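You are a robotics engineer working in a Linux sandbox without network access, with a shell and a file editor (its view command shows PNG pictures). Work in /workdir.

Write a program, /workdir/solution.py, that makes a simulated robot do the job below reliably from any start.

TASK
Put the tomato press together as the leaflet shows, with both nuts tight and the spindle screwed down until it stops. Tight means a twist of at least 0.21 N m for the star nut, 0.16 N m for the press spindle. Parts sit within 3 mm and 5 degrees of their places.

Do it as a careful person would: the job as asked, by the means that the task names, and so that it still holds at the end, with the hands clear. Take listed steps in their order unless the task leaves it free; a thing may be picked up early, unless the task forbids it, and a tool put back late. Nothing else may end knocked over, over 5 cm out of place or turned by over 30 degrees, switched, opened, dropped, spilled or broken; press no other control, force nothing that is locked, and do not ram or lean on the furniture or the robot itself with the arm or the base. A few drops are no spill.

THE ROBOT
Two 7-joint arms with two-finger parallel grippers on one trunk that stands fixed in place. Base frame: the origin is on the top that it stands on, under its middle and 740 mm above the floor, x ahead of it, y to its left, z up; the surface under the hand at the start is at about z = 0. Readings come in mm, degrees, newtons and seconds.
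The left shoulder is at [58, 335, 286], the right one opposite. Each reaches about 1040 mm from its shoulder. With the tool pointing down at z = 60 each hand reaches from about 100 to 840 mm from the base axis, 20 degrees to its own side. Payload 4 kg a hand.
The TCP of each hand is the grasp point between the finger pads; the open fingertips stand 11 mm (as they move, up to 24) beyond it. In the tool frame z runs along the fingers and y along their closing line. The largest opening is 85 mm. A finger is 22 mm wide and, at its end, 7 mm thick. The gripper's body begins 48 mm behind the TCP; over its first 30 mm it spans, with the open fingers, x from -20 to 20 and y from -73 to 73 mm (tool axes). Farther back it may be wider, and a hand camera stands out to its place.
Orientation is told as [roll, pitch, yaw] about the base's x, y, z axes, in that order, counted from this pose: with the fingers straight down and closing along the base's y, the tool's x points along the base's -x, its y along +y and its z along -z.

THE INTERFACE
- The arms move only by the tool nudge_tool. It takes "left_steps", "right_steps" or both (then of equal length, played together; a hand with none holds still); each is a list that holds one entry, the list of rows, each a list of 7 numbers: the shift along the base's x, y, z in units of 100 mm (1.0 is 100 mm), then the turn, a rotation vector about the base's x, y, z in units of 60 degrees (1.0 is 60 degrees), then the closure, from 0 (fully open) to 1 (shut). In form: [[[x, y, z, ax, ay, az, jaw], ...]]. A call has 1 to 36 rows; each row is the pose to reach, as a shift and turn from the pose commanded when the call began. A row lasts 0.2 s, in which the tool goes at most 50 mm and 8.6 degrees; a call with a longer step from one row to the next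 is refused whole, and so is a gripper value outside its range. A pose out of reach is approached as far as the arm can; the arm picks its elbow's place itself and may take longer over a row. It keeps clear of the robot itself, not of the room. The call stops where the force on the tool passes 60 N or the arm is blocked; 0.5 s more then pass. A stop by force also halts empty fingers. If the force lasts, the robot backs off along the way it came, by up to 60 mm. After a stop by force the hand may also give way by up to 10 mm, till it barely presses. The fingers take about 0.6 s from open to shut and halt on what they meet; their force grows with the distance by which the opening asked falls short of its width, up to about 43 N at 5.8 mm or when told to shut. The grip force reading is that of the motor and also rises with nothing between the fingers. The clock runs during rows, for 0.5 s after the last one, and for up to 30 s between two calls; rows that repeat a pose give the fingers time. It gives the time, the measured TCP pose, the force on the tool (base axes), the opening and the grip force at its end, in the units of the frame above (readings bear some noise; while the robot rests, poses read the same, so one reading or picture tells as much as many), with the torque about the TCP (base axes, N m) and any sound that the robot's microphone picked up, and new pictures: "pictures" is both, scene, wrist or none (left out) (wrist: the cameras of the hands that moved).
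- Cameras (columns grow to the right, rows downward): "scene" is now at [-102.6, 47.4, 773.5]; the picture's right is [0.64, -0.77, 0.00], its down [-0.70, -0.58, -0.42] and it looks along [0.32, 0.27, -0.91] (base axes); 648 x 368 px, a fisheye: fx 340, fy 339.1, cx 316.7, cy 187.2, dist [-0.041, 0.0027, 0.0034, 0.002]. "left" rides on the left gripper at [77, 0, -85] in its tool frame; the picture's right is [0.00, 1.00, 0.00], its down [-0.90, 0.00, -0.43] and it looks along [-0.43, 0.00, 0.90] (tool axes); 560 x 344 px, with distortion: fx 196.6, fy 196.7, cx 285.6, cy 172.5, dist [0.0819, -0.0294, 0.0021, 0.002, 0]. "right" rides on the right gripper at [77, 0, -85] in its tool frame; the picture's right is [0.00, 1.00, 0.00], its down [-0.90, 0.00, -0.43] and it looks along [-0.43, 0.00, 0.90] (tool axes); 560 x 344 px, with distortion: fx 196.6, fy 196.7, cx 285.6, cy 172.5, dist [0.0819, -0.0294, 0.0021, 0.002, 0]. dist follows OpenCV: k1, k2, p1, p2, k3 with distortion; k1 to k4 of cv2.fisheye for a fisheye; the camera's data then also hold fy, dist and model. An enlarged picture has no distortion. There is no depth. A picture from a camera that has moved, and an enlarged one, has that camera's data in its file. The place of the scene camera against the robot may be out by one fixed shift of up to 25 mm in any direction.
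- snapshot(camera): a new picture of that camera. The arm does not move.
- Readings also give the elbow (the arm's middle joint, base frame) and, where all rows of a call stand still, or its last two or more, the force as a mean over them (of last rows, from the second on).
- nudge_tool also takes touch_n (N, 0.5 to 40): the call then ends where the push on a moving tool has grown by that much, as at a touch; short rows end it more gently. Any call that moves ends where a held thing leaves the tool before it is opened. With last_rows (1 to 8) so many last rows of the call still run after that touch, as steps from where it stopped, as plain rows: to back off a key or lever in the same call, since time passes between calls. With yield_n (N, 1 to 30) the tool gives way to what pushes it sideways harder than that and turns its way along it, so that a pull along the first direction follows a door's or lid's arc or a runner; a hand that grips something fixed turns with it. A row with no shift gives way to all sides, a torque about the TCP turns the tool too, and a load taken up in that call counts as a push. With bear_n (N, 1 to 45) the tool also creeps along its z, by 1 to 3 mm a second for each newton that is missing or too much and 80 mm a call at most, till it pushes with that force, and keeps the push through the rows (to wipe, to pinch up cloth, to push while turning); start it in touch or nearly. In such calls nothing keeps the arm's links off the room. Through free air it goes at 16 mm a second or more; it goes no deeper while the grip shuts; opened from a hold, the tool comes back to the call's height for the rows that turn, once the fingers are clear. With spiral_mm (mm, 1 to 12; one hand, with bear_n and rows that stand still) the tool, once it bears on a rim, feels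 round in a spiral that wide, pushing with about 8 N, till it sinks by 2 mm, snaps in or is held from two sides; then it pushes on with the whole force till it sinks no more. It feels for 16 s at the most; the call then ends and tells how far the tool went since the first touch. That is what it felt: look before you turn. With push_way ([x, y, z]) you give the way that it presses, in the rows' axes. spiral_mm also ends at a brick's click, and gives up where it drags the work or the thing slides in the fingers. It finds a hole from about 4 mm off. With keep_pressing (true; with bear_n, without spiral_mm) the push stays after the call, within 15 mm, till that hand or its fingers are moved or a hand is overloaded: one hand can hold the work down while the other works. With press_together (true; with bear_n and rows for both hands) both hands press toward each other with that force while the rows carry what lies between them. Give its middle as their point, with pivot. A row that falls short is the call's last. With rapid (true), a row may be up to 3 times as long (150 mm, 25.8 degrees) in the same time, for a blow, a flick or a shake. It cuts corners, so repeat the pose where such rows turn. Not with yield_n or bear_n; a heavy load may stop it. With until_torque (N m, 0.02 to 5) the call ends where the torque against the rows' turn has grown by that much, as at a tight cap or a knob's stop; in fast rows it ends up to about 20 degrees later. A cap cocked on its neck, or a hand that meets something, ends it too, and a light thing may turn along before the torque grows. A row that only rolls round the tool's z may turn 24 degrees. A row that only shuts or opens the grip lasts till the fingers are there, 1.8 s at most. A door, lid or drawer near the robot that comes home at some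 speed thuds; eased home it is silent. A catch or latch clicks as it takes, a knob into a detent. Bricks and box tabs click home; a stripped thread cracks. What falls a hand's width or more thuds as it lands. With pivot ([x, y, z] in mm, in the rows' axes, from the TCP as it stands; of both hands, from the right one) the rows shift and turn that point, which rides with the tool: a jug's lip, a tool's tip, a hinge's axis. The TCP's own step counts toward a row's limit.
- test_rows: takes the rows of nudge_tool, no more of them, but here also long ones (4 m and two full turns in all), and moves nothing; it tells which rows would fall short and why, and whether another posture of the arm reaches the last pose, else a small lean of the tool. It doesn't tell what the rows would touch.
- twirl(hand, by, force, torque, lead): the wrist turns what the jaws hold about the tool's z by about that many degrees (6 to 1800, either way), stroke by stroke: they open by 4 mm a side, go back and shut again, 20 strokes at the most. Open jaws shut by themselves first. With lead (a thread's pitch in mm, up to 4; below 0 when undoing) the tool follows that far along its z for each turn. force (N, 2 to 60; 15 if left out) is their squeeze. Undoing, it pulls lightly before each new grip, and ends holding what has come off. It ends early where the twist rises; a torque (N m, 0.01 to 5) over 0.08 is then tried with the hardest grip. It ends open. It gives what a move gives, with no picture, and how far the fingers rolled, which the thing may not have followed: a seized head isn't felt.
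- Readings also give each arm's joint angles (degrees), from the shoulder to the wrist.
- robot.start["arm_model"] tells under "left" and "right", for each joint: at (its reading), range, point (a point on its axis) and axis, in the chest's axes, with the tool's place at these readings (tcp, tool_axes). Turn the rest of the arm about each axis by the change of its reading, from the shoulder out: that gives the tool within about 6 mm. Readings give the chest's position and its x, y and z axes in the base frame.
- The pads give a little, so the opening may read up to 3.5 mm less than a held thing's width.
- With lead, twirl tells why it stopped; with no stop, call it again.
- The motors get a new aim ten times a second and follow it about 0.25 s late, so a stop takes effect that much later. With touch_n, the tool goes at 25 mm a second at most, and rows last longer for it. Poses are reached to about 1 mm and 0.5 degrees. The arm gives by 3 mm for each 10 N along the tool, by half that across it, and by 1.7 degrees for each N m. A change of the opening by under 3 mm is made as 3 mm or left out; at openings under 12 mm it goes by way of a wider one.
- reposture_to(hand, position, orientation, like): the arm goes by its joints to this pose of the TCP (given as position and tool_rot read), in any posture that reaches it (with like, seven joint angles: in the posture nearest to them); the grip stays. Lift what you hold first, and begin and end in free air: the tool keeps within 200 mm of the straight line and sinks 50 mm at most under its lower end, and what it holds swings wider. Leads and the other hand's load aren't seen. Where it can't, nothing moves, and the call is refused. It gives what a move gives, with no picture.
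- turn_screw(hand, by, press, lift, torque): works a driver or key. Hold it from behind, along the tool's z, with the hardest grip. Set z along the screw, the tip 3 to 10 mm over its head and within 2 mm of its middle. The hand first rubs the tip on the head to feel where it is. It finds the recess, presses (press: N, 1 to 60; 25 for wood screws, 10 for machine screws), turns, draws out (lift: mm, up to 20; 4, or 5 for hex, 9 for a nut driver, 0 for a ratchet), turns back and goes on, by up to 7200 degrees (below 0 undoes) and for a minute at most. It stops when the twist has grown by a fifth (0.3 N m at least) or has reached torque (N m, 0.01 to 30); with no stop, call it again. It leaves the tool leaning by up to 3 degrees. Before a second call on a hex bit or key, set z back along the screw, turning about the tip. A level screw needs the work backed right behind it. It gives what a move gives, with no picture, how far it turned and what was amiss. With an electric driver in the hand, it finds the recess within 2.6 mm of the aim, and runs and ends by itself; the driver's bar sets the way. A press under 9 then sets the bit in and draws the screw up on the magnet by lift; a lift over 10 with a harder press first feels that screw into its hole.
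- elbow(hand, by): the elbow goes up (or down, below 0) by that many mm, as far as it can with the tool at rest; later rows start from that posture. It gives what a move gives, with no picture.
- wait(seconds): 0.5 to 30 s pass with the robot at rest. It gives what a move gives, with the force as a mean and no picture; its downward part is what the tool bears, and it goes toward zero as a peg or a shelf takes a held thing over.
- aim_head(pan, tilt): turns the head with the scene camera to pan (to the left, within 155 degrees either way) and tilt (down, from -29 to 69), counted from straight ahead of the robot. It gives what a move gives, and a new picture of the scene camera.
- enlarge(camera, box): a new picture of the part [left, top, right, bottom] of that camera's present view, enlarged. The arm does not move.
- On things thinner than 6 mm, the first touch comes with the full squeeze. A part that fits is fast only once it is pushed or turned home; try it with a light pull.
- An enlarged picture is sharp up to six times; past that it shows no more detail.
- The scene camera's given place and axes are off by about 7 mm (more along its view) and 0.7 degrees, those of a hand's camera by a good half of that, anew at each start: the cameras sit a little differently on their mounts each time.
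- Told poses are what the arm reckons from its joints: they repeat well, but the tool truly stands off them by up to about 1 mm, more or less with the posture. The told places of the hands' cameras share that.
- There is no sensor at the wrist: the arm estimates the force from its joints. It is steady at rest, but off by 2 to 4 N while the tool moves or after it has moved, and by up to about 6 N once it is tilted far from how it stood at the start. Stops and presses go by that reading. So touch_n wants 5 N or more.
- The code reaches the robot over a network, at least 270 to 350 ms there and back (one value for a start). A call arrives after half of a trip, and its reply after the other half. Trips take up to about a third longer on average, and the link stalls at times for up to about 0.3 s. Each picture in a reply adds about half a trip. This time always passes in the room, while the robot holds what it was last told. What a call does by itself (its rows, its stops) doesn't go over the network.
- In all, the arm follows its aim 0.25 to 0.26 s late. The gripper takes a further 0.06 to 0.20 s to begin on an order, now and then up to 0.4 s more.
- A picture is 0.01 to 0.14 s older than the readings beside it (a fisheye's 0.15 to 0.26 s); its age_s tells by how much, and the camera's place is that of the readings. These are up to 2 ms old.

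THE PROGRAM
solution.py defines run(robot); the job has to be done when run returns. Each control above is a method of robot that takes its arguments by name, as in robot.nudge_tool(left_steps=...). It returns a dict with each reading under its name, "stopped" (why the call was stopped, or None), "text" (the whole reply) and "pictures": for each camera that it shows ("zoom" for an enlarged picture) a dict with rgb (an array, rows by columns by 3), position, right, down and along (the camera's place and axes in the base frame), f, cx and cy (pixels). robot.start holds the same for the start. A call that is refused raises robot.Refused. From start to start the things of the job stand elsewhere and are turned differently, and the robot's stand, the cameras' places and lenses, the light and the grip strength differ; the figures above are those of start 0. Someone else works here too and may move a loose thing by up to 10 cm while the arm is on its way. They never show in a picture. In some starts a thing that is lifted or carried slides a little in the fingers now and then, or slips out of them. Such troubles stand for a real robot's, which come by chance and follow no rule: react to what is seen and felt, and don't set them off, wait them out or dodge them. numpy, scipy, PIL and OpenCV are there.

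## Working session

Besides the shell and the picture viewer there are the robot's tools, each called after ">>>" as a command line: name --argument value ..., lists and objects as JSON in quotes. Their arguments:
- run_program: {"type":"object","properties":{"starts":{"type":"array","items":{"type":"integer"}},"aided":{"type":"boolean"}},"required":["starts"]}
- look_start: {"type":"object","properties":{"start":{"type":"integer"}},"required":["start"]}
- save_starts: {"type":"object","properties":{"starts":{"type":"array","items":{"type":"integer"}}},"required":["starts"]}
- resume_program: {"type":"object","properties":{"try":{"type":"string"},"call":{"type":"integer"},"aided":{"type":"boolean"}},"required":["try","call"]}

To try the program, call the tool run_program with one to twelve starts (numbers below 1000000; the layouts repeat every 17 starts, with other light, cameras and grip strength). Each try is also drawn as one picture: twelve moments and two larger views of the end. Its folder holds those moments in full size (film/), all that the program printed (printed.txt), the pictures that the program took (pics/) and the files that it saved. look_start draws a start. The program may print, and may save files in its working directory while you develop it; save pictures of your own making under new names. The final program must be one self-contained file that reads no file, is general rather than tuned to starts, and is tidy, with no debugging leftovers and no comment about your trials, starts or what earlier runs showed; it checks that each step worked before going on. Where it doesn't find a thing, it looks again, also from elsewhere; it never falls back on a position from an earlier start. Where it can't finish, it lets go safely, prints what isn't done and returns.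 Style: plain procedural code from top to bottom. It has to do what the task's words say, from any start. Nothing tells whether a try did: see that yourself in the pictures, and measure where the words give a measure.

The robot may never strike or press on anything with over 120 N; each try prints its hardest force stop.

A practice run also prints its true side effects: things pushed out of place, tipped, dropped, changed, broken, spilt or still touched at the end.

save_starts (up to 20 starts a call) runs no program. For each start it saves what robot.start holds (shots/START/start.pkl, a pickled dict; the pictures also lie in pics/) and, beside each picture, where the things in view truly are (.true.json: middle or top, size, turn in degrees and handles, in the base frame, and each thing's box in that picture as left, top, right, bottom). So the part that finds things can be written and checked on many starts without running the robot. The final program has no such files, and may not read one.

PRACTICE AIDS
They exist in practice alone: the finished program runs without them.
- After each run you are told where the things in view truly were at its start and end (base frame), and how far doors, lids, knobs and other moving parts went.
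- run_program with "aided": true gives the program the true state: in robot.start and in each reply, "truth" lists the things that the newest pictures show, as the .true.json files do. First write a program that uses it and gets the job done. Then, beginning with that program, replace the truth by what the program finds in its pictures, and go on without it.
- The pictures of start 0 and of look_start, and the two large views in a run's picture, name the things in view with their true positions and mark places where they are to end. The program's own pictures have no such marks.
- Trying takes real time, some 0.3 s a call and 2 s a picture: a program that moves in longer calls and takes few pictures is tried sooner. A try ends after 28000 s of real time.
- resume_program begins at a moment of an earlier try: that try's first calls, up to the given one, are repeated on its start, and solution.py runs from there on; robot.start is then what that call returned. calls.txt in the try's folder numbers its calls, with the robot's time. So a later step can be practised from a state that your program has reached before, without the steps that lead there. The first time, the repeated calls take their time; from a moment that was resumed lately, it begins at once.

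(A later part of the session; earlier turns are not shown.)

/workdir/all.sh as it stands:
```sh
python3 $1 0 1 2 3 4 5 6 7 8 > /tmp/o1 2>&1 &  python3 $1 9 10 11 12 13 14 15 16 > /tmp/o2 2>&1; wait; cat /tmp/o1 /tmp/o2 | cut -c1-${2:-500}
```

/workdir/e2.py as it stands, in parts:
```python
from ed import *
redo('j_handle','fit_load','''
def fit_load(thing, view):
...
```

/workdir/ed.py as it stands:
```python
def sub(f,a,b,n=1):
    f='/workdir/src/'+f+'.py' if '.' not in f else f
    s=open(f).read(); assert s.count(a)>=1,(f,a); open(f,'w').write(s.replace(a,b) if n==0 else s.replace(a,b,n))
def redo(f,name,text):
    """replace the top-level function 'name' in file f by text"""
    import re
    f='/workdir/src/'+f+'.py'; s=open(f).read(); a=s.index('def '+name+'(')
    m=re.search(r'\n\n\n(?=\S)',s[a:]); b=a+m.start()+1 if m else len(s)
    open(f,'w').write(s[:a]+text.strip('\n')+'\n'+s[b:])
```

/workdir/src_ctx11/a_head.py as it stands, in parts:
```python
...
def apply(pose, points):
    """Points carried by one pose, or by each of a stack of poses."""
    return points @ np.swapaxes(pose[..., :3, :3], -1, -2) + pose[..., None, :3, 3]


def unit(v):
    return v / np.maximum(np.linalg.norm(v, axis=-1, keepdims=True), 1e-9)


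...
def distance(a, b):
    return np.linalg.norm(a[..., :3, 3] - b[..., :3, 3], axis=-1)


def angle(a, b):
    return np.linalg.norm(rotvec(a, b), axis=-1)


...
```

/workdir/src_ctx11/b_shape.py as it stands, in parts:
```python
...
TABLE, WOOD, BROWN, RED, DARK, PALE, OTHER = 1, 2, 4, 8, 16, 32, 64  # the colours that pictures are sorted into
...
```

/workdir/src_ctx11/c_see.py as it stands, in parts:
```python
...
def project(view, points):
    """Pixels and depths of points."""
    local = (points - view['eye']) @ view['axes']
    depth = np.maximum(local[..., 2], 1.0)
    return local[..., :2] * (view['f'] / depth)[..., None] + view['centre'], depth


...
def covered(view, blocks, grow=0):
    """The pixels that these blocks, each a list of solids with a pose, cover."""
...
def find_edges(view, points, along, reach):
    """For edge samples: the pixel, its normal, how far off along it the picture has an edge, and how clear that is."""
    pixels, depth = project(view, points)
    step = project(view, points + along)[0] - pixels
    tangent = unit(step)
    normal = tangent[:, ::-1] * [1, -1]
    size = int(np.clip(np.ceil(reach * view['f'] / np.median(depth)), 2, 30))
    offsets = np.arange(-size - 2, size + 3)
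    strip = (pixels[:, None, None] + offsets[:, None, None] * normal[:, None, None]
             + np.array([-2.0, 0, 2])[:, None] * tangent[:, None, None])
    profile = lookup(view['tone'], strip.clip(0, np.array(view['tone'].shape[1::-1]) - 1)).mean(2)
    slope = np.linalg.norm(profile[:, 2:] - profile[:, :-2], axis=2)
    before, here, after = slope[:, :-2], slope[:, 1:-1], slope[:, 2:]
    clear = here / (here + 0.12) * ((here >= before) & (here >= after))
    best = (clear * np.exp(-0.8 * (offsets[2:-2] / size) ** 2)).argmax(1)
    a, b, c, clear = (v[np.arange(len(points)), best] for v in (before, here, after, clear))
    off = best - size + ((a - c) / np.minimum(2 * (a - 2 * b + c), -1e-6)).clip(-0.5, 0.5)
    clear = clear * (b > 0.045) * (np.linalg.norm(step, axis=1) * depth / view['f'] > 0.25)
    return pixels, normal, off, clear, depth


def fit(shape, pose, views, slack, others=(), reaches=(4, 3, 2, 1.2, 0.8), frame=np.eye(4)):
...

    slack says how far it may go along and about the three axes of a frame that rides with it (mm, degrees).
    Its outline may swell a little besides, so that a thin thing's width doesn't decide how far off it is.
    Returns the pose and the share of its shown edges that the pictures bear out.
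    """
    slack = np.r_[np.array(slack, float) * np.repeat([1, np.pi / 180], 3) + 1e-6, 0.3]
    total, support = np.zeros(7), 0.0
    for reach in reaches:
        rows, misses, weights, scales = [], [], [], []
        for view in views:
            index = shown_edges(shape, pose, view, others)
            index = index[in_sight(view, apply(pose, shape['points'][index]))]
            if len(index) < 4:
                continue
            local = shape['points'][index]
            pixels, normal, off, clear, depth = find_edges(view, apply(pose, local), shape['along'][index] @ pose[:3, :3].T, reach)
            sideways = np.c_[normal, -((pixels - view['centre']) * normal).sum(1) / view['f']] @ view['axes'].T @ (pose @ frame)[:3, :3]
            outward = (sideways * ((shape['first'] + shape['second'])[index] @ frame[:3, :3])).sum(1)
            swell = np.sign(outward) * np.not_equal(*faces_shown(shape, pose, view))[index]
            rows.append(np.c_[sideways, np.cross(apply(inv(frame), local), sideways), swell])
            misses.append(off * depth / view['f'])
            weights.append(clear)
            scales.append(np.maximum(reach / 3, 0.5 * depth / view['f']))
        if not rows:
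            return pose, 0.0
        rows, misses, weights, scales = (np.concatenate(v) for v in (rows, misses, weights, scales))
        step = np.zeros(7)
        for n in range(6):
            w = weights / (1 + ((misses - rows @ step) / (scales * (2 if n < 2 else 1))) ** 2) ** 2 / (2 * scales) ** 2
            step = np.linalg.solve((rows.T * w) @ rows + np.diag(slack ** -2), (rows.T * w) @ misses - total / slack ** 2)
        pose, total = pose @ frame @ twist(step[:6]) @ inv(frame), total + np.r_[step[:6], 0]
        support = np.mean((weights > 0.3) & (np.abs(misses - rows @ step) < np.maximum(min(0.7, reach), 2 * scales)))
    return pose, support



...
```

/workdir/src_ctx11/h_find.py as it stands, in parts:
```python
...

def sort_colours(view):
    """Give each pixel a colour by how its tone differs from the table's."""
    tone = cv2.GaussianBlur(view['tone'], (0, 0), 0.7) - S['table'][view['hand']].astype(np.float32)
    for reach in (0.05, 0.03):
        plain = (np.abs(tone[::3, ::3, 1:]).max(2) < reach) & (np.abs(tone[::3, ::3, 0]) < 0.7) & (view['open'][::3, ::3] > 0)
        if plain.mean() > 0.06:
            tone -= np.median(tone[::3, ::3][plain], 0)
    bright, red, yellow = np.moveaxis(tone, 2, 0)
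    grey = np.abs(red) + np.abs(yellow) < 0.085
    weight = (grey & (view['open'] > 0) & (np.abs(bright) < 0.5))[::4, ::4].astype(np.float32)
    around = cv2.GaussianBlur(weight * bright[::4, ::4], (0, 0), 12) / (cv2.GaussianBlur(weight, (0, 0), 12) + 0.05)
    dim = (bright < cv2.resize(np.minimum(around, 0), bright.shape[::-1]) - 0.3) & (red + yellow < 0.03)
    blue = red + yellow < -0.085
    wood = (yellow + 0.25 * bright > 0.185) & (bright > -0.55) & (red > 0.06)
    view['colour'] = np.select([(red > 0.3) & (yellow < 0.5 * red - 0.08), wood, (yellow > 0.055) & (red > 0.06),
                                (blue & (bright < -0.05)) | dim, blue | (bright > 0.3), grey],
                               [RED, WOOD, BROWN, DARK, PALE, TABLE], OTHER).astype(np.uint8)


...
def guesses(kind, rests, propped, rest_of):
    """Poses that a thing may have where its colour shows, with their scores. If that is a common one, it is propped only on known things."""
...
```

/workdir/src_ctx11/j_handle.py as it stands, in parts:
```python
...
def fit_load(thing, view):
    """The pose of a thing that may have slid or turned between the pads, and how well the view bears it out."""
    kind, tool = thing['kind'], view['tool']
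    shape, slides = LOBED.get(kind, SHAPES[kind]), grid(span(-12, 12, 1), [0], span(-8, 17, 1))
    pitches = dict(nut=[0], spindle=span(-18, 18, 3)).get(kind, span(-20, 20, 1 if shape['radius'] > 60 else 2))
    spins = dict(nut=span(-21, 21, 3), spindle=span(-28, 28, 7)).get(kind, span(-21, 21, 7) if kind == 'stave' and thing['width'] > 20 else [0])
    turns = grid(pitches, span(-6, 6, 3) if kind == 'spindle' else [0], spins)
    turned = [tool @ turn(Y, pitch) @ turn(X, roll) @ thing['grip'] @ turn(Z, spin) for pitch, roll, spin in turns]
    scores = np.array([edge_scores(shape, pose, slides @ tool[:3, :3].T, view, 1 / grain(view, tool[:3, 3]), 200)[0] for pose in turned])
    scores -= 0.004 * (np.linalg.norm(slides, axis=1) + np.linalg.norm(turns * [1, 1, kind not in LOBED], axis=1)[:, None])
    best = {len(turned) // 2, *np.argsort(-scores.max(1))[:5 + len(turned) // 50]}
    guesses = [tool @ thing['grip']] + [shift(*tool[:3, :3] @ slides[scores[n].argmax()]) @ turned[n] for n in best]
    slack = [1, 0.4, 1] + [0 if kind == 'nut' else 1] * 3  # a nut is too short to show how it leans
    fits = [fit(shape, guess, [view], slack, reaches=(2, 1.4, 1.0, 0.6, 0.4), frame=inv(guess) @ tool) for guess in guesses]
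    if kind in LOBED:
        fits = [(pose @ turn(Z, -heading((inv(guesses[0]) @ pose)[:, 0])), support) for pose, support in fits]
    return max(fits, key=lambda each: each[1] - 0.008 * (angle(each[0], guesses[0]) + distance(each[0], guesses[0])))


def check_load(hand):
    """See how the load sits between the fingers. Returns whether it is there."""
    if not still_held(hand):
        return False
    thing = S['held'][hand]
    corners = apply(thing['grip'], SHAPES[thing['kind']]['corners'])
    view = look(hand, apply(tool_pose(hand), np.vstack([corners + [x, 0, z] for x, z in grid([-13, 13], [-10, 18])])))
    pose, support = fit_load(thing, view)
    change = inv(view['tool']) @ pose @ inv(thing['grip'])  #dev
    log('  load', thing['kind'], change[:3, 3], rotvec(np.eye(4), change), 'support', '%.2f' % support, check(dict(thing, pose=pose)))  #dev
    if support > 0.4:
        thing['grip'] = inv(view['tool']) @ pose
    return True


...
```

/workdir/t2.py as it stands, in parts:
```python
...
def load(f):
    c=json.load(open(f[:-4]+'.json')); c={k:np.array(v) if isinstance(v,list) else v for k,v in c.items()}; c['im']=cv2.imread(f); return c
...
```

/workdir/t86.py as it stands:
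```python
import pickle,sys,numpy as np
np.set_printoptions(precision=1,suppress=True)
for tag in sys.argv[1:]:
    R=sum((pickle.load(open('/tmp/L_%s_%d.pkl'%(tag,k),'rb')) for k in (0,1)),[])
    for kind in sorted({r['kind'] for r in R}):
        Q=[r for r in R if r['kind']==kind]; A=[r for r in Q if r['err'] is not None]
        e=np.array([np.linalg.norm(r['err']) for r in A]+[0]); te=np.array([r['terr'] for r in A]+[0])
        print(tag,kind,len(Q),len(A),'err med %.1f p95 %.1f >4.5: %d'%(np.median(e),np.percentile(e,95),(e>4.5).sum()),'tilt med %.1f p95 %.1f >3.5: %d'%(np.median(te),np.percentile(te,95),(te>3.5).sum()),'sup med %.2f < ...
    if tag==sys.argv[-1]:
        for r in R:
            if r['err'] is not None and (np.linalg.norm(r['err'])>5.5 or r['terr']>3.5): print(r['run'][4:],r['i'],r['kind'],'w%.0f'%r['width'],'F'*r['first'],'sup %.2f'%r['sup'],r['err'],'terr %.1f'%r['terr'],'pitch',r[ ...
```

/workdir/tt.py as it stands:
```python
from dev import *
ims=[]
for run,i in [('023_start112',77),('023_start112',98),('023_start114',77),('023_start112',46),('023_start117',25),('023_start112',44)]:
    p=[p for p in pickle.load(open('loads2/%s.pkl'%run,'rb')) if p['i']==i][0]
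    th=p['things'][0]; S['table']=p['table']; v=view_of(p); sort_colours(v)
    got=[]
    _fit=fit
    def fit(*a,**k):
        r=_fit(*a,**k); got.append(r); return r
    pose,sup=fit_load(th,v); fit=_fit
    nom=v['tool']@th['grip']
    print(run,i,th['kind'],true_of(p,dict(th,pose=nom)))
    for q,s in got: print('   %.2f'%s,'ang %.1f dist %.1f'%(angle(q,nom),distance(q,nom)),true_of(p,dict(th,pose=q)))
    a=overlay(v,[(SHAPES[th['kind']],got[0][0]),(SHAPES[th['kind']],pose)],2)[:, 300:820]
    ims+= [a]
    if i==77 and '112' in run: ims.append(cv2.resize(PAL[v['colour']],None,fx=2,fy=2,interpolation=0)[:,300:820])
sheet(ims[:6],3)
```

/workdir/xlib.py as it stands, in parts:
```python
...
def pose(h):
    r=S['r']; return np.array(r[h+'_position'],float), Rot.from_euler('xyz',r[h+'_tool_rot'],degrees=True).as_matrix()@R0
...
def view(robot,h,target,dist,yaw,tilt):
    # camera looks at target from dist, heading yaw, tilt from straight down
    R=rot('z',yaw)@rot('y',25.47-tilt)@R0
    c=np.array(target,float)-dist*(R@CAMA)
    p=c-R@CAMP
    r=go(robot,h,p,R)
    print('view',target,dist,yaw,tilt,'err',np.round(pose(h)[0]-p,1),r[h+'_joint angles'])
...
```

View /workdir/pics/a.png

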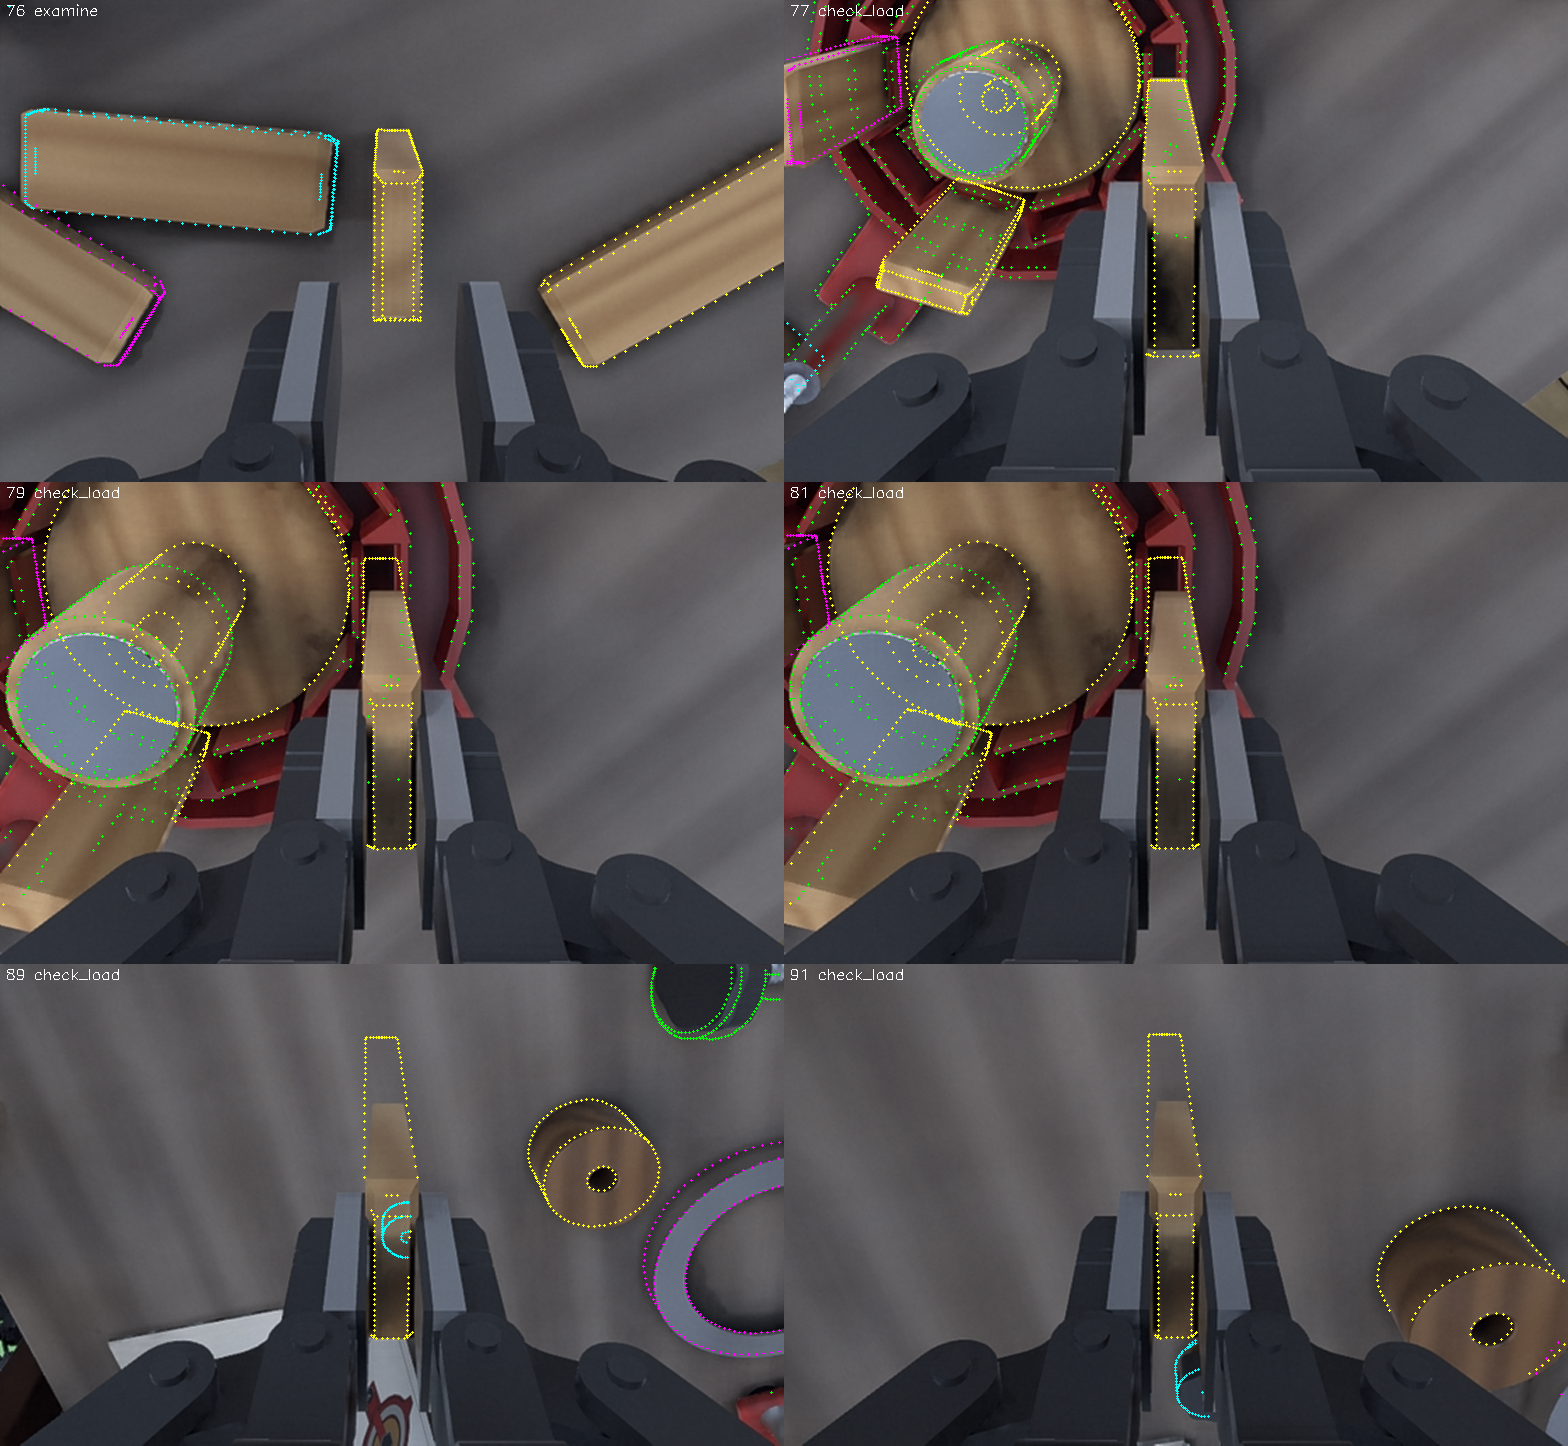

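```bash
cd /workdir; sed -i 's/^from dev import \*/from dev import *\nimport dev/; s/    def fit(\*a,\*\*k):/    def spy(*a,**k):/; s/    pose,sup=fit_load(th,v); fit=_fit/    dev.fit=spy; pose,sup=fit_load(th,v); dev.fit=_fit/' tt.py; python3 tt.py
```

```text
023_start112 77 stave TRUE-est [ 0.9 -0.4 -1.2] yaw -42.0 tilt 0 z [132.0, 232.0]
   0.70 ang 0.3 dist 1.0 TRUE-est [ 0.5  0.3 -0.6] yaw -42.0 tilt 0 z [132.0, 232.0]
   0.71 ang 0.2 dist 1.3 TRUE-est [ 0.5  0.1 -0.1] yaw -42.0 tilt 0 z [132.0, 232.0]
   0.72 ang 0.4 dist 3.2 TRUE-est [ 1.1 -0.4  2. ] yaw -42.0 tilt 0 z [132.0, 232.0]
   0.76 ang 4.5 dist 4.5 TRUE-est [-2.8  2.2 -1.4] yaw -42.0 tilt 0 z [132.0, 232.0]
   0.76 ang 6.0 dist 6.7 TRUE-est [-4.3  3.3 -3.3] yaw -42.0 tilt 0 z [132.0, 232.0]
   0.84 ang 7.5 dist 5.5 TRUE-est [-2.9  2.3  1.7] yaw -42.0 tilt 0 z [132.0, 232.0]
023_start112 98 stave TRUE-est [ 1.3 -0.5  0.5] yaw 138.0 tilt 0 z [134.0, 234.0]
   0.68 ang 0.2 dist 1.0 TRUE-est [0.6 0.2 0.6] yaw 138.0 tilt 0 z [134.0, 234.0]
   0.68 ang 0.2 dist 1.2 TRUE-est [0.5 0.3 0.3] yaw 138.0 tilt 0 z [134.0, 234.0]
   0.62 ang 1.0 dist 3.2 TRUE-est [ 1.3 -0.7  3.7] yaw 138.0 tilt 0 z [134.0, 234.0]
   0.67 ang 4.4 dist 4.4 TRUE-est [-2.2  2.1  0.3] yaw 138.0 tilt 0 z [134.0, 234.0]
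   0.78 ang 6.8 dist 7.5 TRUE-est [-4.2  3.9 -2.1] yaw 138.0 tilt 0 z [134.0, 234.0]
   0.82 ang 7.8 dist 6.1 TRUE-est [-3.5  3.2  0.7] yaw 138.0 tilt 0 z [134.0, 234.0]
023_start114 77 stave TRUE-est [0.1 0.4 0.5] yaw -54.0 tilt 180 z [134.0, 234.0]
   0.67 ang 0.2 dist 0.3 TRUE-est [-0.1  0.4  0.2] yaw -54.0 tilt 180 z [134.0, 234.0]
   0.67 ang 0.2 dist 0.3 TRUE-est [-0.1  0.4  0.2] yaw -54.0 tilt 180 z [134.0, 234.0]
   0.67 ang 0.3 dist 0.2 TRUE-est [-0.1  0.4  0.5] yaw -54.0 tilt 180 z [134.0, 234.0]
   0.72 ang 4.4 dist 5.4 TRUE-est [-2.6  4.  -2.4] yaw -54.0 tilt 180 z [134.0, 234.0]
   0.71 ang 6.4 dist 6.0 TRUE-est [-3.4  4.7 -1.7] yaw -54.0 tilt 180 z [134.0, 234.0]
   0.84 ang 7.8 dist 4.5 TRUE-est [-2.4  3.8  2.1] yaw -54.0 tilt 180 z [134.0, 234.0]
023_start112 46 block TRUE-est [ 0.6 -0.9  0.9] yaw -146.0 tilt 0 z [18.0, 63.0]
   0.71 ang 0.1 dist 0.2 TRUE-est [ 0.7 -0.9  0.7] yaw -146.0 tilt 0 z [18.0, 63.0]
   0.71 ang 0.1 dist 0.2 TRUE-est [ 0.7 -0.9  0.7] yaw -146.0 tilt 0 z [18.0, 63.0]
   0.64 ang 2.4 dist 1.9 TRUE-est [-0.2 -1.4  1.1] yaw -146.0 tilt 0 z [18.0, 63.0]
   0.65 ang 3.8 dist 3.0 TRUE-est [-0.6 -1.7  1.3] yaw -146.0 tilt 0 z [18.0, 63.0]
   0.65 ang 6.5 dist 5.4 TRUE-est [-1.6 -2.4  2.5] yaw -146.0 tilt 0 z [18.0, 63.0]
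   0.99 ang 7.5 dist 6.0 TRUE-est [-1.8 -2.6  2.2] yaw -146.0 tilt 0 z [18.0, 63.0]
023_start117 25 block TRUE-est [ 0.7  0.6 -0.7] yaw 135.0 tilt 90 z [123.0, 172.0]
   0.66 ang 0.5 dist 0.4 TRUE-est [ 0.5  0.5 -0.6] yaw 135.0 tilt 90 z [123.0, 172.0]
   0.66 ang 0.5 dist 0.4 TRUE-est [ 0.5  0.5 -0.6] yaw 135.0 tilt 90 z [123.0, 172.0]
   0.43 ang 6.6 dist 2.4 TRUE-est [2.2 2.1 2.7] yaw 135.0 tilt 90 z [123.0, 172.0]
   0.90 ang 7.8 dist 2.1 TRUE-est [2.  1.9 3. ] yaw 135.0 tilt 90 z [123.0, 172.0]
   0.81 ang 9.8 dist 1.7 TRUE-est [1.6 1.5 3.7] yaw 135.0 tilt 90 z [123.0, 172.0]
   0.77 ang 11.9 dist 3.4 TRUE-est [2.7 2.6 4.7] yaw 135.0 tilt 90 z [123.0, 172.0]
023_start112 44 block TRUE-est [ 0.2 -0.5  1.1] yaw -147.0 tilt 0 z [128.0, 174.0]
   0.71 ang 0.3 dist 0.6 TRUE-est [-0.1 -0.7  0.6] yaw -147.0 tilt 0 z [128.0, 174.0]
   0.69 ang 0.8 dist 0.9 TRUE-est [-0.1 -0.7  0.2] yaw -147.0 tilt 0 z [128.0, 174.0]
   0.71 ang 0.2 dist 1.0 TRUE-est [-0.  -0.7  0.1] yaw -147.0 tilt 0 z [128.0, 174.0]
   0.64 ang 2.5 dist 2.3 TRUE-est [-0.8 -1.3  1. ] yaw -147.0 tilt 0 z [128.0, 174.0]
   0.63 ang 4.0 dist 3.6 TRUE-est [-1.4 -1.6  1.5] yaw -147.0 tilt 0 z [128.0, 174.0]
   0.68 ang 7.0 dist 6.3 TRUE-est [-2.6 -2.4  2.8] yaw -147.0 tilt 0 z [128.0, 174.0]
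```

View /workdir/pics/a.png

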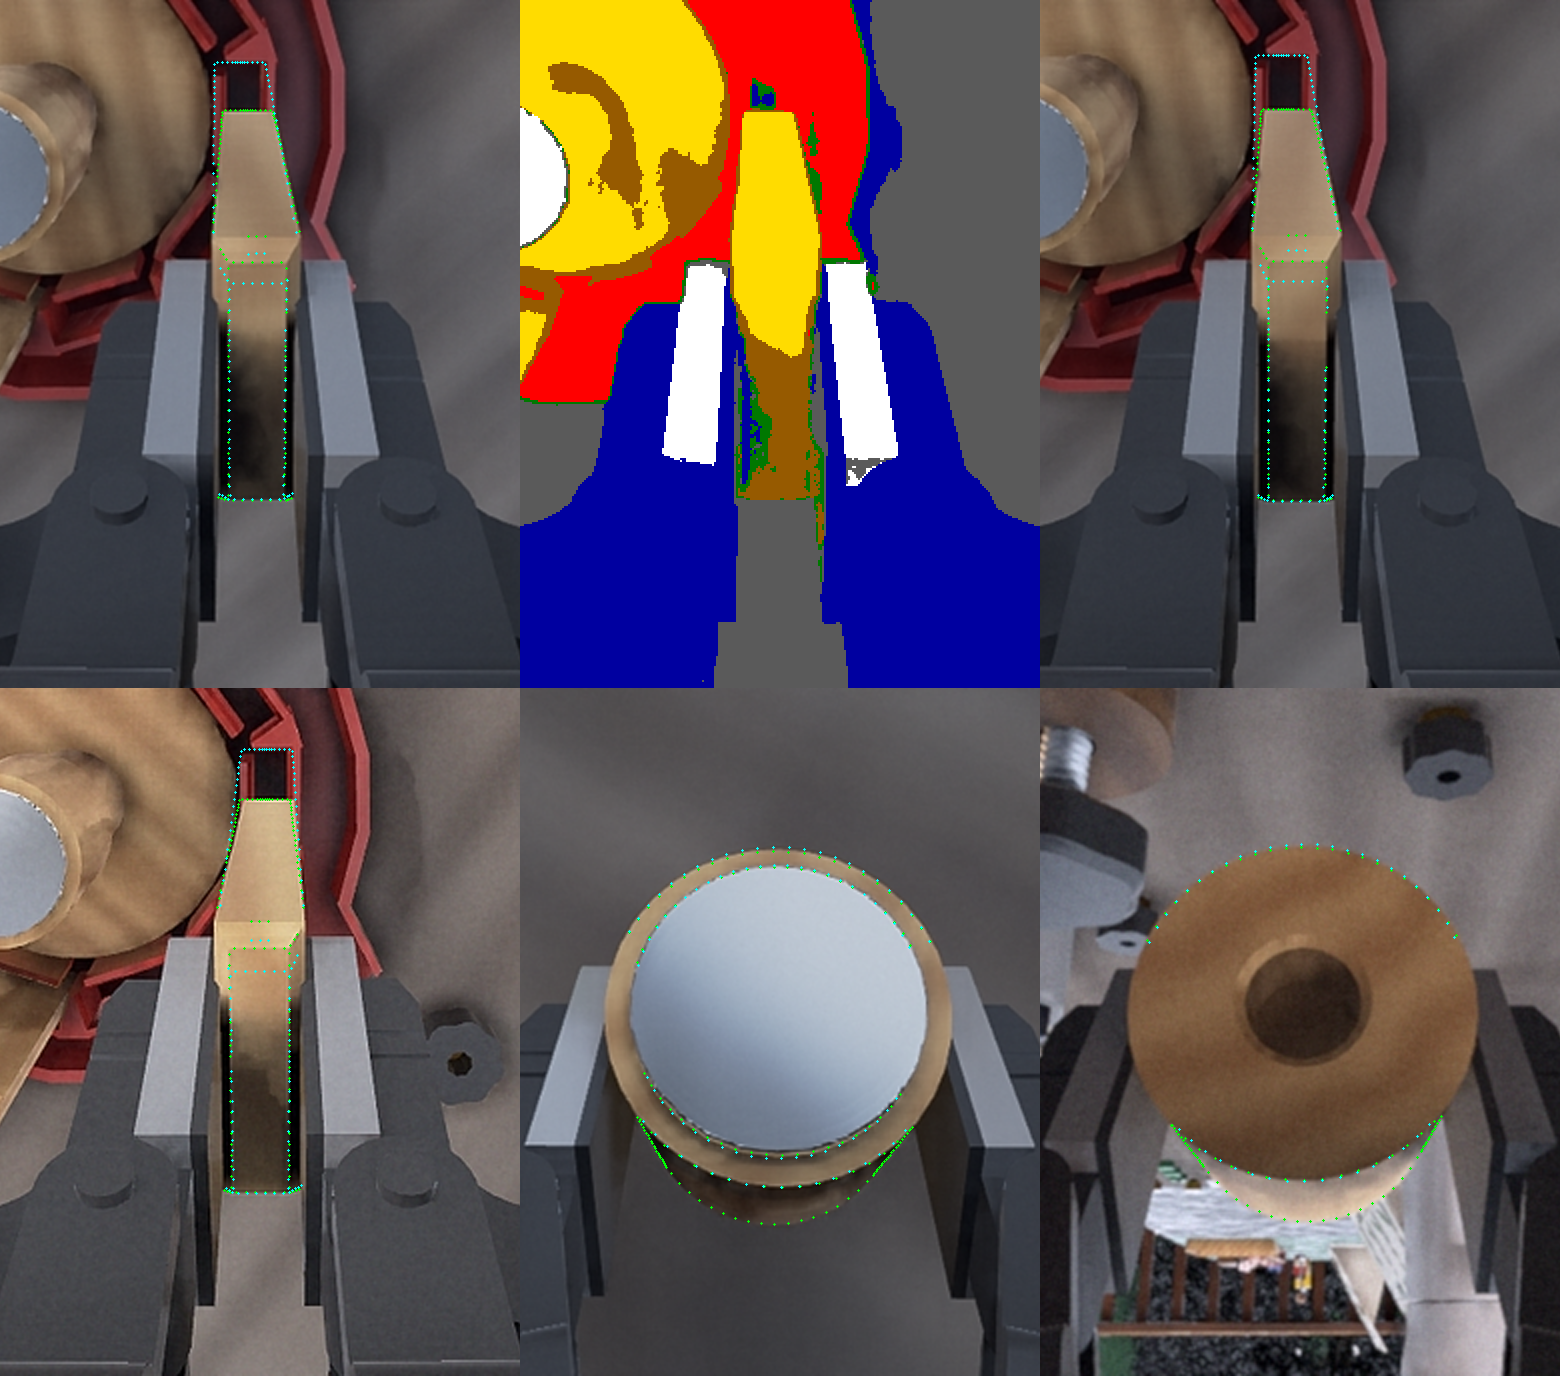

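```bash
cd /workdir; grep -n "find_edges" src/*.py *.py | grep -v "^solution" | cut -c1-100; cat > /tmp/e.py <<'E'
from ed import *
sub('c_see','''"""For edge samples: the pixel, its normal, how far off along it the picture has an edge, and how clear that is."""''',
 '''"""For edge samples: the pixel, its normal, how far off along it the picture has an edge, how clear that is, and the depth."""''')
sub('c_see','''    clear = clear * (b > 0.045) * (np.linalg.norm(step, axis=1) * depth / view['f'] > 0.25)
    return pixels, normal, off, clear, depth''','''    return pixels, normal, off, clear * (b > 0.045), depth''')
sub('c_see','''    step = project(view, points + along)[0] - pixels
    tangent = unit(step)
''','''    tangent = unit(project(view, points + along)[0] - pixels)
''')
sub('c_see','''        rows, misses, weights, scales = [], [], [], []
''','''        rows, misses, clears, lengths, scales = [], [], [], [], []
''')
sub('c_see','''            local = shape['points'][index]
            pixels, normal, off, clear, depth = find_edges(view, apply(pose, local), shape['along'][index] @ pose[:3, :3].T, reach)
''','''            local, along = shape['points'][index], shape['along'][index] @ pose[:3, :3].T
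            pixels, normal, off, clear, depth = find_edges(view, apply(pose, local), along, reach)
''')
sub('c_see','''            weights.append(clear)
''','''            clears.append(clear)
            # an edge that is seen nearly end on counts for less
            lengths.append(np.minimum(1, 2 * np.linalg.norm(np.cross(along, unit(apply(pose, local) - view['eye'])), axis=1)) ** 2)
''')
sub('c_see','''        rows, misses, weights, scales = (np.concatenate(v) for v in (rows, misses, weights, scales))''','''        rows, misses, clears, lengths, scales = (np.concatenate(v) for v in (rows, misses, clears, lengths, scales))''')
sub('c_see','''w = weights / (1 +''','''w = clears * lengths / (1 +''')
sub('c_see','''        support = np.mean((weights > 0.3) & (np.abs(misses - rows @ step) < np.maximum(min(0.7, reach), 2 * scales)))''',
'''        support = np.average((clears > 0.3) & (np.abs(misses - rows @ step) < np.maximum(min(0.7, reach), 2 * scales)), weights=lengths)''')
E
PYTHONPATH=/workdir python3 /tmp/e.py; python3 tt.py | cut -c1-70
```

```text
src/c_see.py:78:def find_edges(view, points, along, reach):
src/c_see.py:116:            pixels, normal, off, clear, depth = find_edges(view, apply(pose, local)
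dev.py:55:                px,nm,off,cl,dp=find_edges(v,apply(pose,sh['points'][i]),sh['along'][i]@po
023_start112 77 stave TRUE-est [ 0.9 -0.4 -1.2] yaw -42.0 tilt 0 z [13
   1.00 ang 0.4 dist 1.0 TRUE-est [ 0.5  0.3 -0.6] yaw -42.0 tilt 0 z 
   1.00 ang 0.4 dist 1.3 TRUE-est [ 0.6  0.2 -0.2] yaw -42.0 tilt 0 z 
   0.86 ang 0.8 dist 3.5 TRUE-est [ 1.4 -0.2  2.2] yaw -42.0 tilt 0 z 
   0.86 ang 4.5 dist 4.5 TRUE-est [-2.8  2.2 -1.4] yaw -42.0 tilt 0 z 
   0.88 ang 6.0 dist 6.7 TRUE-est [-4.3  3.3 -3.3] yaw -42.0 tilt 0 z 
   0.84 ang 7.5 dist 5.5 TRUE-est [-2.9  2.2  1.8] yaw -42.0 tilt 0 z 
023_start112 98 stave TRUE-est [ 1.3 -0.5  0.5] yaw 138.0 tilt 0 z [13
   0.98 ang 0.5 dist 1.1 TRUE-est [0.8 0.5 0.6] yaw 138.0 tilt 0 z [13
   0.96 ang 0.5 dist 1.2 TRUE-est [0.7 0.6 0.2] yaw 138.0 tilt 0 z [13
   0.81 ang 1.2 dist 3.4 TRUE-est [ 1.7 -0.3  3.8] yaw 138.0 tilt 0 z 
   0.80 ang 4.6 dist 4.5 TRUE-est [-2.3  2.2  0.2] yaw 138.0 tilt 0 z 
   0.85 ang 6.8 dist 7.5 TRUE-est [-4.2  3.9 -2. ] yaw 138.0 tilt 0 z 
   0.86 ang 7.8 dist 6.1 TRUE-est [-3.5  3.2  0.8] yaw 138.0 tilt 0 z 
023_start114 77 stave TRUE-est [0.1 0.4 0.5] yaw -54.0 tilt 180 z [134
   1.00 ang 0.5 dist 0.3 TRUE-est [0.2 0.6 0.3] yaw -54.0 tilt 180 z [
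   1.00 ang 0.5 dist 0.3 TRUE-est [0.2 0.6 0.3] yaw -54.0 tilt 180 z [
   1.00 ang 0.5 dist 0.2 TRUE-est [0.2 0.6 0.5] yaw -54.0 tilt 180 z [
   0.93 ang 4.2 dist 5.4 TRUE-est [-2.7  4.  -2.5] yaw -54.0 tilt 180 
   0.82 ang 6.5 dist 6.0 TRUE-est [-3.3  4.8 -1.7] yaw -54.0 tilt 180 
   0.88 ang 7.8 dist 4.5 TRUE-est [-2.3  3.8  2.1] yaw -54.0 tilt 180 
023_start112 46 block TRUE-est [ 0.6 -0.9  0.9] yaw -146.0 tilt 0 z [1
   0.99 ang 0.1 dist 0.3 TRUE-est [ 0.7 -0.9  0.7] yaw -146.0 tilt 0 z
   0.99 ang 0.1 dist 0.3 TRUE-est [ 0.7 -0.9  0.7] yaw -146.0 tilt 0 z
   0.89 ang 2.4 dist 1.9 TRUE-est [-0.2 -1.4  1.1] yaw -146.0 tilt 0 z
   0.93 ang 3.8 dist 3.0 TRUE-est [-0.6 -1.7  1.3] yaw -146.0 tilt 0 z
   0.97 ang 6.5 dist 5.4 TRUE-est [-1.6 -2.4  2.5] yaw -146.0 tilt 0 z
   0.99 ang 7.5 dist 6.0 TRUE-est [-1.8 -2.6  2.2] yaw -146.0 tilt 0 z
023_start117 25 block TRUE-est [ 0.7  0.6 -0.7] yaw 135.0 tilt 90 z [1
   0.95 ang 0.5 dist 0.4 TRUE-est [ 0.5  0.5 -0.6] yaw 135.0 tilt 90 z
   0.95 ang 0.5 dist 0.4 TRUE-est [ 0.5  0.5 -0.6] yaw 135.0 tilt 90 z
   0.83 ang 6.6 dist 2.4 TRUE-est [2.2 2.1 2.7] yaw 135.0 tilt 90 z [1
   0.90 ang 7.8 dist 2.1 TRUE-est [2.  1.9 3. ] yaw 135.0 tilt 90 z [1
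   0.81 ang 9.8 dist 1.7 TRUE-est [1.6 1.5 3.7] yaw 135.0 tilt 90 z [1
   0.77 ang 11.9 dist 3.4 TRUE-est [2.7 2.6 4.7] yaw 135.0 tilt 90 z [
023_start112 44 block TRUE-est [ 0.2 -0.5  1.1] yaw -147.0 tilt 0 z [1
   0.99 ang 0.2 dist 0.7 TRUE-est [-0.1 -0.7  0.5] yaw -147.0 tilt 0 z
   0.94 ang 0.8 dist 0.9 TRUE-est [-0.1 -0.7  0.2] yaw -147.0 tilt 0 z
   0.99 ang 0.2 dist 1.1 TRUE-est [-0.  -0.7  0. ] yaw -147.0 tilt 0 z
   0.90 ang 2.4 dist 2.3 TRUE-est [-0.8 -1.3  0.9] yaw -147.0 tilt 0 z
   0.91 ang 4.0 dist 3.6 TRUE-est [-1.4 -1.6  1.5] yaw -147.0 tilt 0 z
   0.98 ang 7.0 dist 6.3 TRUE-est [-2.6 -2.4  2.8] yaw -147.0 tilt 0 z
```

```bash
cd /workdir; cat > /tmp/e.py <<'E'
from ed import *
sub('j_handle','''    return max(fits, key=lambda each: each[1] - 0.008 * (angle(each[0], guesses[0]) + distance(each[0], guesses[0])))''',
'''    doubts = [0.008 * (angle(pose, guesses[0]) + distance(pose, guesses[0])) for pose, _ in fits]
    if kind == 'stave':  # its pocket, right behind it, has much the same outline
        behind = (view['colour'] & (RED | TABLE) > 0) & (view['open'] > 0)
        doubts = [doubt + 1.5 * np.r_[behind[covered(view, [(shape['solids'], pose)])], 0].mean() for doubt, (pose, _) in zip(doubts, fits)]
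    return fits[np.argmax([support - doubt for (_, support), doubt in zip(fits, doubts)])]''')
sub('j_handle','''    pose, support = fit_load(thing, view)
''','''    sort_colours(view)
    pose, support = fit_load(thing, view)
''')
E
PYTHONPATH=/workdir python3 /tmp/e.py; time (python3 t85.py 0 new & python3 t85.py 1 new; wait); python3 t86.py old new | grep -v "yoke w\|start103" | head -70
```

```text
old block 86 74 err med 0.8 p95 2.3 >4.5: 1 tilt med 0.5 p95 178.9 >3.5: 13 sup med 0.92 <.5: 0 cpu 0.14
old hoop 73 50 err med 1.1 p95 1.7 >4.5: 0 tilt med 0.4 p95 1.1 >3.5: 0 sup med 0.97 <.5: 2 cpu 0.25
old nut 157 59 err med 1.1 p95 2.1 >4.5: 0 tilt med 0.2 p95 0.9 >3.5: 2 sup med 0.93 <.5: 0 cpu 0.14
old plate 45 33 err med 1.5 p95 2.1 >4.5: 0 tilt med 0.6 p95 1.4 >3.5: 0 sup med 0.71 <.5: 0 cpu 0.16
old spindle 112 0 err med 0.0 p95 0.0 >4.5: 0 tilt med 0.0 p95 0.0 >3.5: 0 sup med 0.93 <.5: 0 cpu 2.32
old stave 617 321 err med 0.9 p95 6.4 >4.5: 22 tilt med 0.4 p95 7.5 >3.5: 24 sup med 0.96 <.5: 1 cpu 0.32
old yoke 72 53 err med 2.2 p95 17.6 >4.5: 23 tilt med 0.8 p95 13.0 >3.5: 17 sup med 0.84 <.5: 18 cpu 0.23
new block 86 74 err med 0.8 p95 1.9 >4.5: 0 tilt med 0.5 p95 178.9 >3.5: 10 sup med 0.97 <.5: 0 cpu 0.15
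new hoop 73 50 err med 1.1 p95 1.7 >4.5: 0 tilt med 0.4 p95 1.1 >3.5: 0 sup med 0.97 <.5: 2 cpu 0.27
new nut 157 59 err med 1.1 p95 1.9 >4.5: 1 tilt med 0.2 p95 0.9 >3.5: 2 sup med 0.95 <.5: 0 cpu 0.16
new plate 45 33 err med 1.6 p95 2.0 >4.5: 0 tilt med 0.6 p95 1.7 >3.5: 0 sup med 0.71 <.5: 0 cpu 0.17
new spindle 112 0 err med 0.0 p95 0.0 >4.5: 0 tilt med 0.0 p95 0.0 >3.5: 0 sup med 0.93 <.5: 0 cpu 2.59
new stave 617 321 err med 0.9 p95 1.8 >4.5: 0 tilt med 0.3 p95 0.9 >3.5: 0 sup med 0.96 <.5: 0 cpu 0.34
new yoke 72 53 err med 2.3 p95 17.6 >4.5: 23 tilt med 0.8 p95 13.0 >3.5: 17 sup med 0.84 <.5: 18 cpu 0.26
start108 424 nut w28 F sup 0.58 [-0.5 -0.7  1.6] terr 3.8 pitch [0. 0. 0.] move [-2.1 -0.   2.7]
start108 426 nut w28  sup 0.75 [0.1 0.7 4.6] terr 3.9 pitch [0. 0. 0.] move [-3.  -0.5  5. ]
real	5m19.208s
user	9m47.867s
sys	0m0.933s
```

```bash
cd /workdir; cat > tt.py <<'E'
from dev import *
L=lambda tag:sum((pickle.load(open('/tmp/L_%s_%d.pkl'%(tag,k),'rb')) for k in (0,1)),[])
n=0
for a,b in zip(L('old'),L('new')):
    d=distance(a['pose'],b['pose']); t=np.degrees(np.arccos(min(1,abs(a['pose'][:3,2]@b['pose'][:3,2]))))
    if (d>1.8 or t>2.5) and a['err'] is None and a['kind']!='yoke':
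        print(a['run'],a['i'],a['kind'],'w%.0f'%a['width'],'d %.1f t %.1f'%(d,t),'old %.2f'%a['sup'],a['pitch'].round(1),a['move'].round(1),'new %.2f'%b['sup'],b['pitch'].round(1),b['move'].round(1))
E
python3 tt.py | head -40; cat t78.py; cp /tmp/o1 /tmp/o1.old; cp /tmp/o2 /tmp/o2.old
```

```text
021_start91 35 stave w32 d 2.1 t 0.2 old 0.98 [-0.1 -0.7 -0.6] [-1.5  0.4  1.7] new 1.00 [-0.  -0.6 -0.6] [-0.2  0.3  0.1]
021_start96 51 stave w32 d 2.1 t 2.4 old 0.70 [ 0.1 -0.2  0.3] [0.4 0.2 0.6] new 0.80 [ 0.1 -2.6 -0.2] [-0.1 -0.3  2.6]
021_start89 76 stave w32 d 1.8 t 0.2 old 0.92 [ 0.1 -0.5  0.5] [-1.3 -0.4  1.8] new 0.95 [ 0.2 -0.3  0.4] [-0.2 -0.4  0.4]
021_start97 68 stave w10 d 2.0 t 0.3 old 0.95 [0.2 0.  0. ] [-1.6 -0.2  0.4] new 0.96 [ 0.3 -0.3  0.2] [-0.6 -0.3 -1.4]
from dev import *
import dev
dev.log=lambda *a:None; dev.check=lambda t:''
NAMES={'basket stave':'stave','basket hoop':'hoop','press base':'base','press yoke':'yoke','pressing plate':'plate','star nut':'nut','thrust block':'block'}
for s in map(int,sys.argv[1:]):
    V=survey(s); t0=time.time()
    S.update(fallen=set(),seated=[],spout=np.zeros(3),held=dict(left=None,right=None))
    S['things']=[dict(kind='trunk', pose=np.eye(4))] + [dict(kind='column', arm=hand, pose=shift(*arm_foot(hand))) for hand in SIDE]
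    S['things'].append(find_room(V)); S['things']+=find_leaflets(V); notice(V)
    miss={k:COUNTS[k]-len(things(k)) for k in COUNTS if len(things(k))<COUNTS[k]}; bad=[]
    for th in things('stave','hoop','yoke','plate','block'):
        e=min([np.linalg.norm(np.array(t['centre'])-middle_of(th)) for t in truth(s) if NAMES.get(t['name'])==th['kind']],default=0)
        if e>9: bad.append((th['kind'],round(e)))
    print(s,'miss',miss,'bad',bad,'cpu',round(time.time()-t0,1))
```

```bash
cd /workdir; time sh all.sh t78.py 200 > /tmp/new78; SRC=src_ctx11 sh all.sh t78.py 200 > /tmp/old78; cat /tmp/new78; echo; cat /tmp/old78
```

```text
0 miss {'yoke': 1} bad [] cpu 10.6
1 miss {} bad [('stave', 12)] cpu 12.5
2 miss {} bad [] cpu 12.1
3 miss {} bad [('stave', 29)] cpu 13.3
4 miss {} bad [('stave', 13)] cpu 13.4
5 miss {} bad [] cpu 13.0
6 miss {} bad [] cpu 12.2
7 miss {} bad [] cpu 12.1
8 miss {'stave': 1} bad [] cpu 11.8
9 miss {} bad [('stave', 13), ('stave', 17)] cpu 11.4
10 miss {} bad [('stave', 15)] cpu 11.2
11 miss {} bad [] cpu 12.0
12 miss {'nut': 1} bad [] cpu 11.2
13 miss {} bad [] cpu 12.3
14 miss {'nut': 1} bad [] cpu 14.6
15 miss {'holder': 1} bad [] cpu 15.1
16 miss {} bad [] cpu 15.0

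0 miss {'yoke': 1} bad [] cpu 11.5
1 miss {} bad [('stave', 12)] cpu 12.5
2 miss {} bad [] cpu 11.8
3 miss {} bad [('stave', 29)] cpu 13.8
4 miss {} bad [('stave', 13)] cpu 12.9
5 miss {} bad [] cpu 11.9
6 miss {} bad [] cpu 11.1
7 miss {} bad [] cpu 9.6
8 miss {'stave': 1} bad [] cpu 10.0
9 miss {} bad [('stave', 13), ('stave', 17)] cpu 11.6
10 miss {} bad [('stave', 15)] cpu 11.4
11 miss {} bad [] cpu 12.0
12 miss {'nut': 1} bad [('stave', 11)] cpu 11.7
13 miss {} bad [] cpu 12.0
14 miss {'nut': 1} bad [] cpu 13.5
15 miss {'holder': 1} bad [] cpu 14.0
16 miss {} bad [] cpu 12.7
real	1m53.061s
user	3m36.511s
sys	0m0.464s
```

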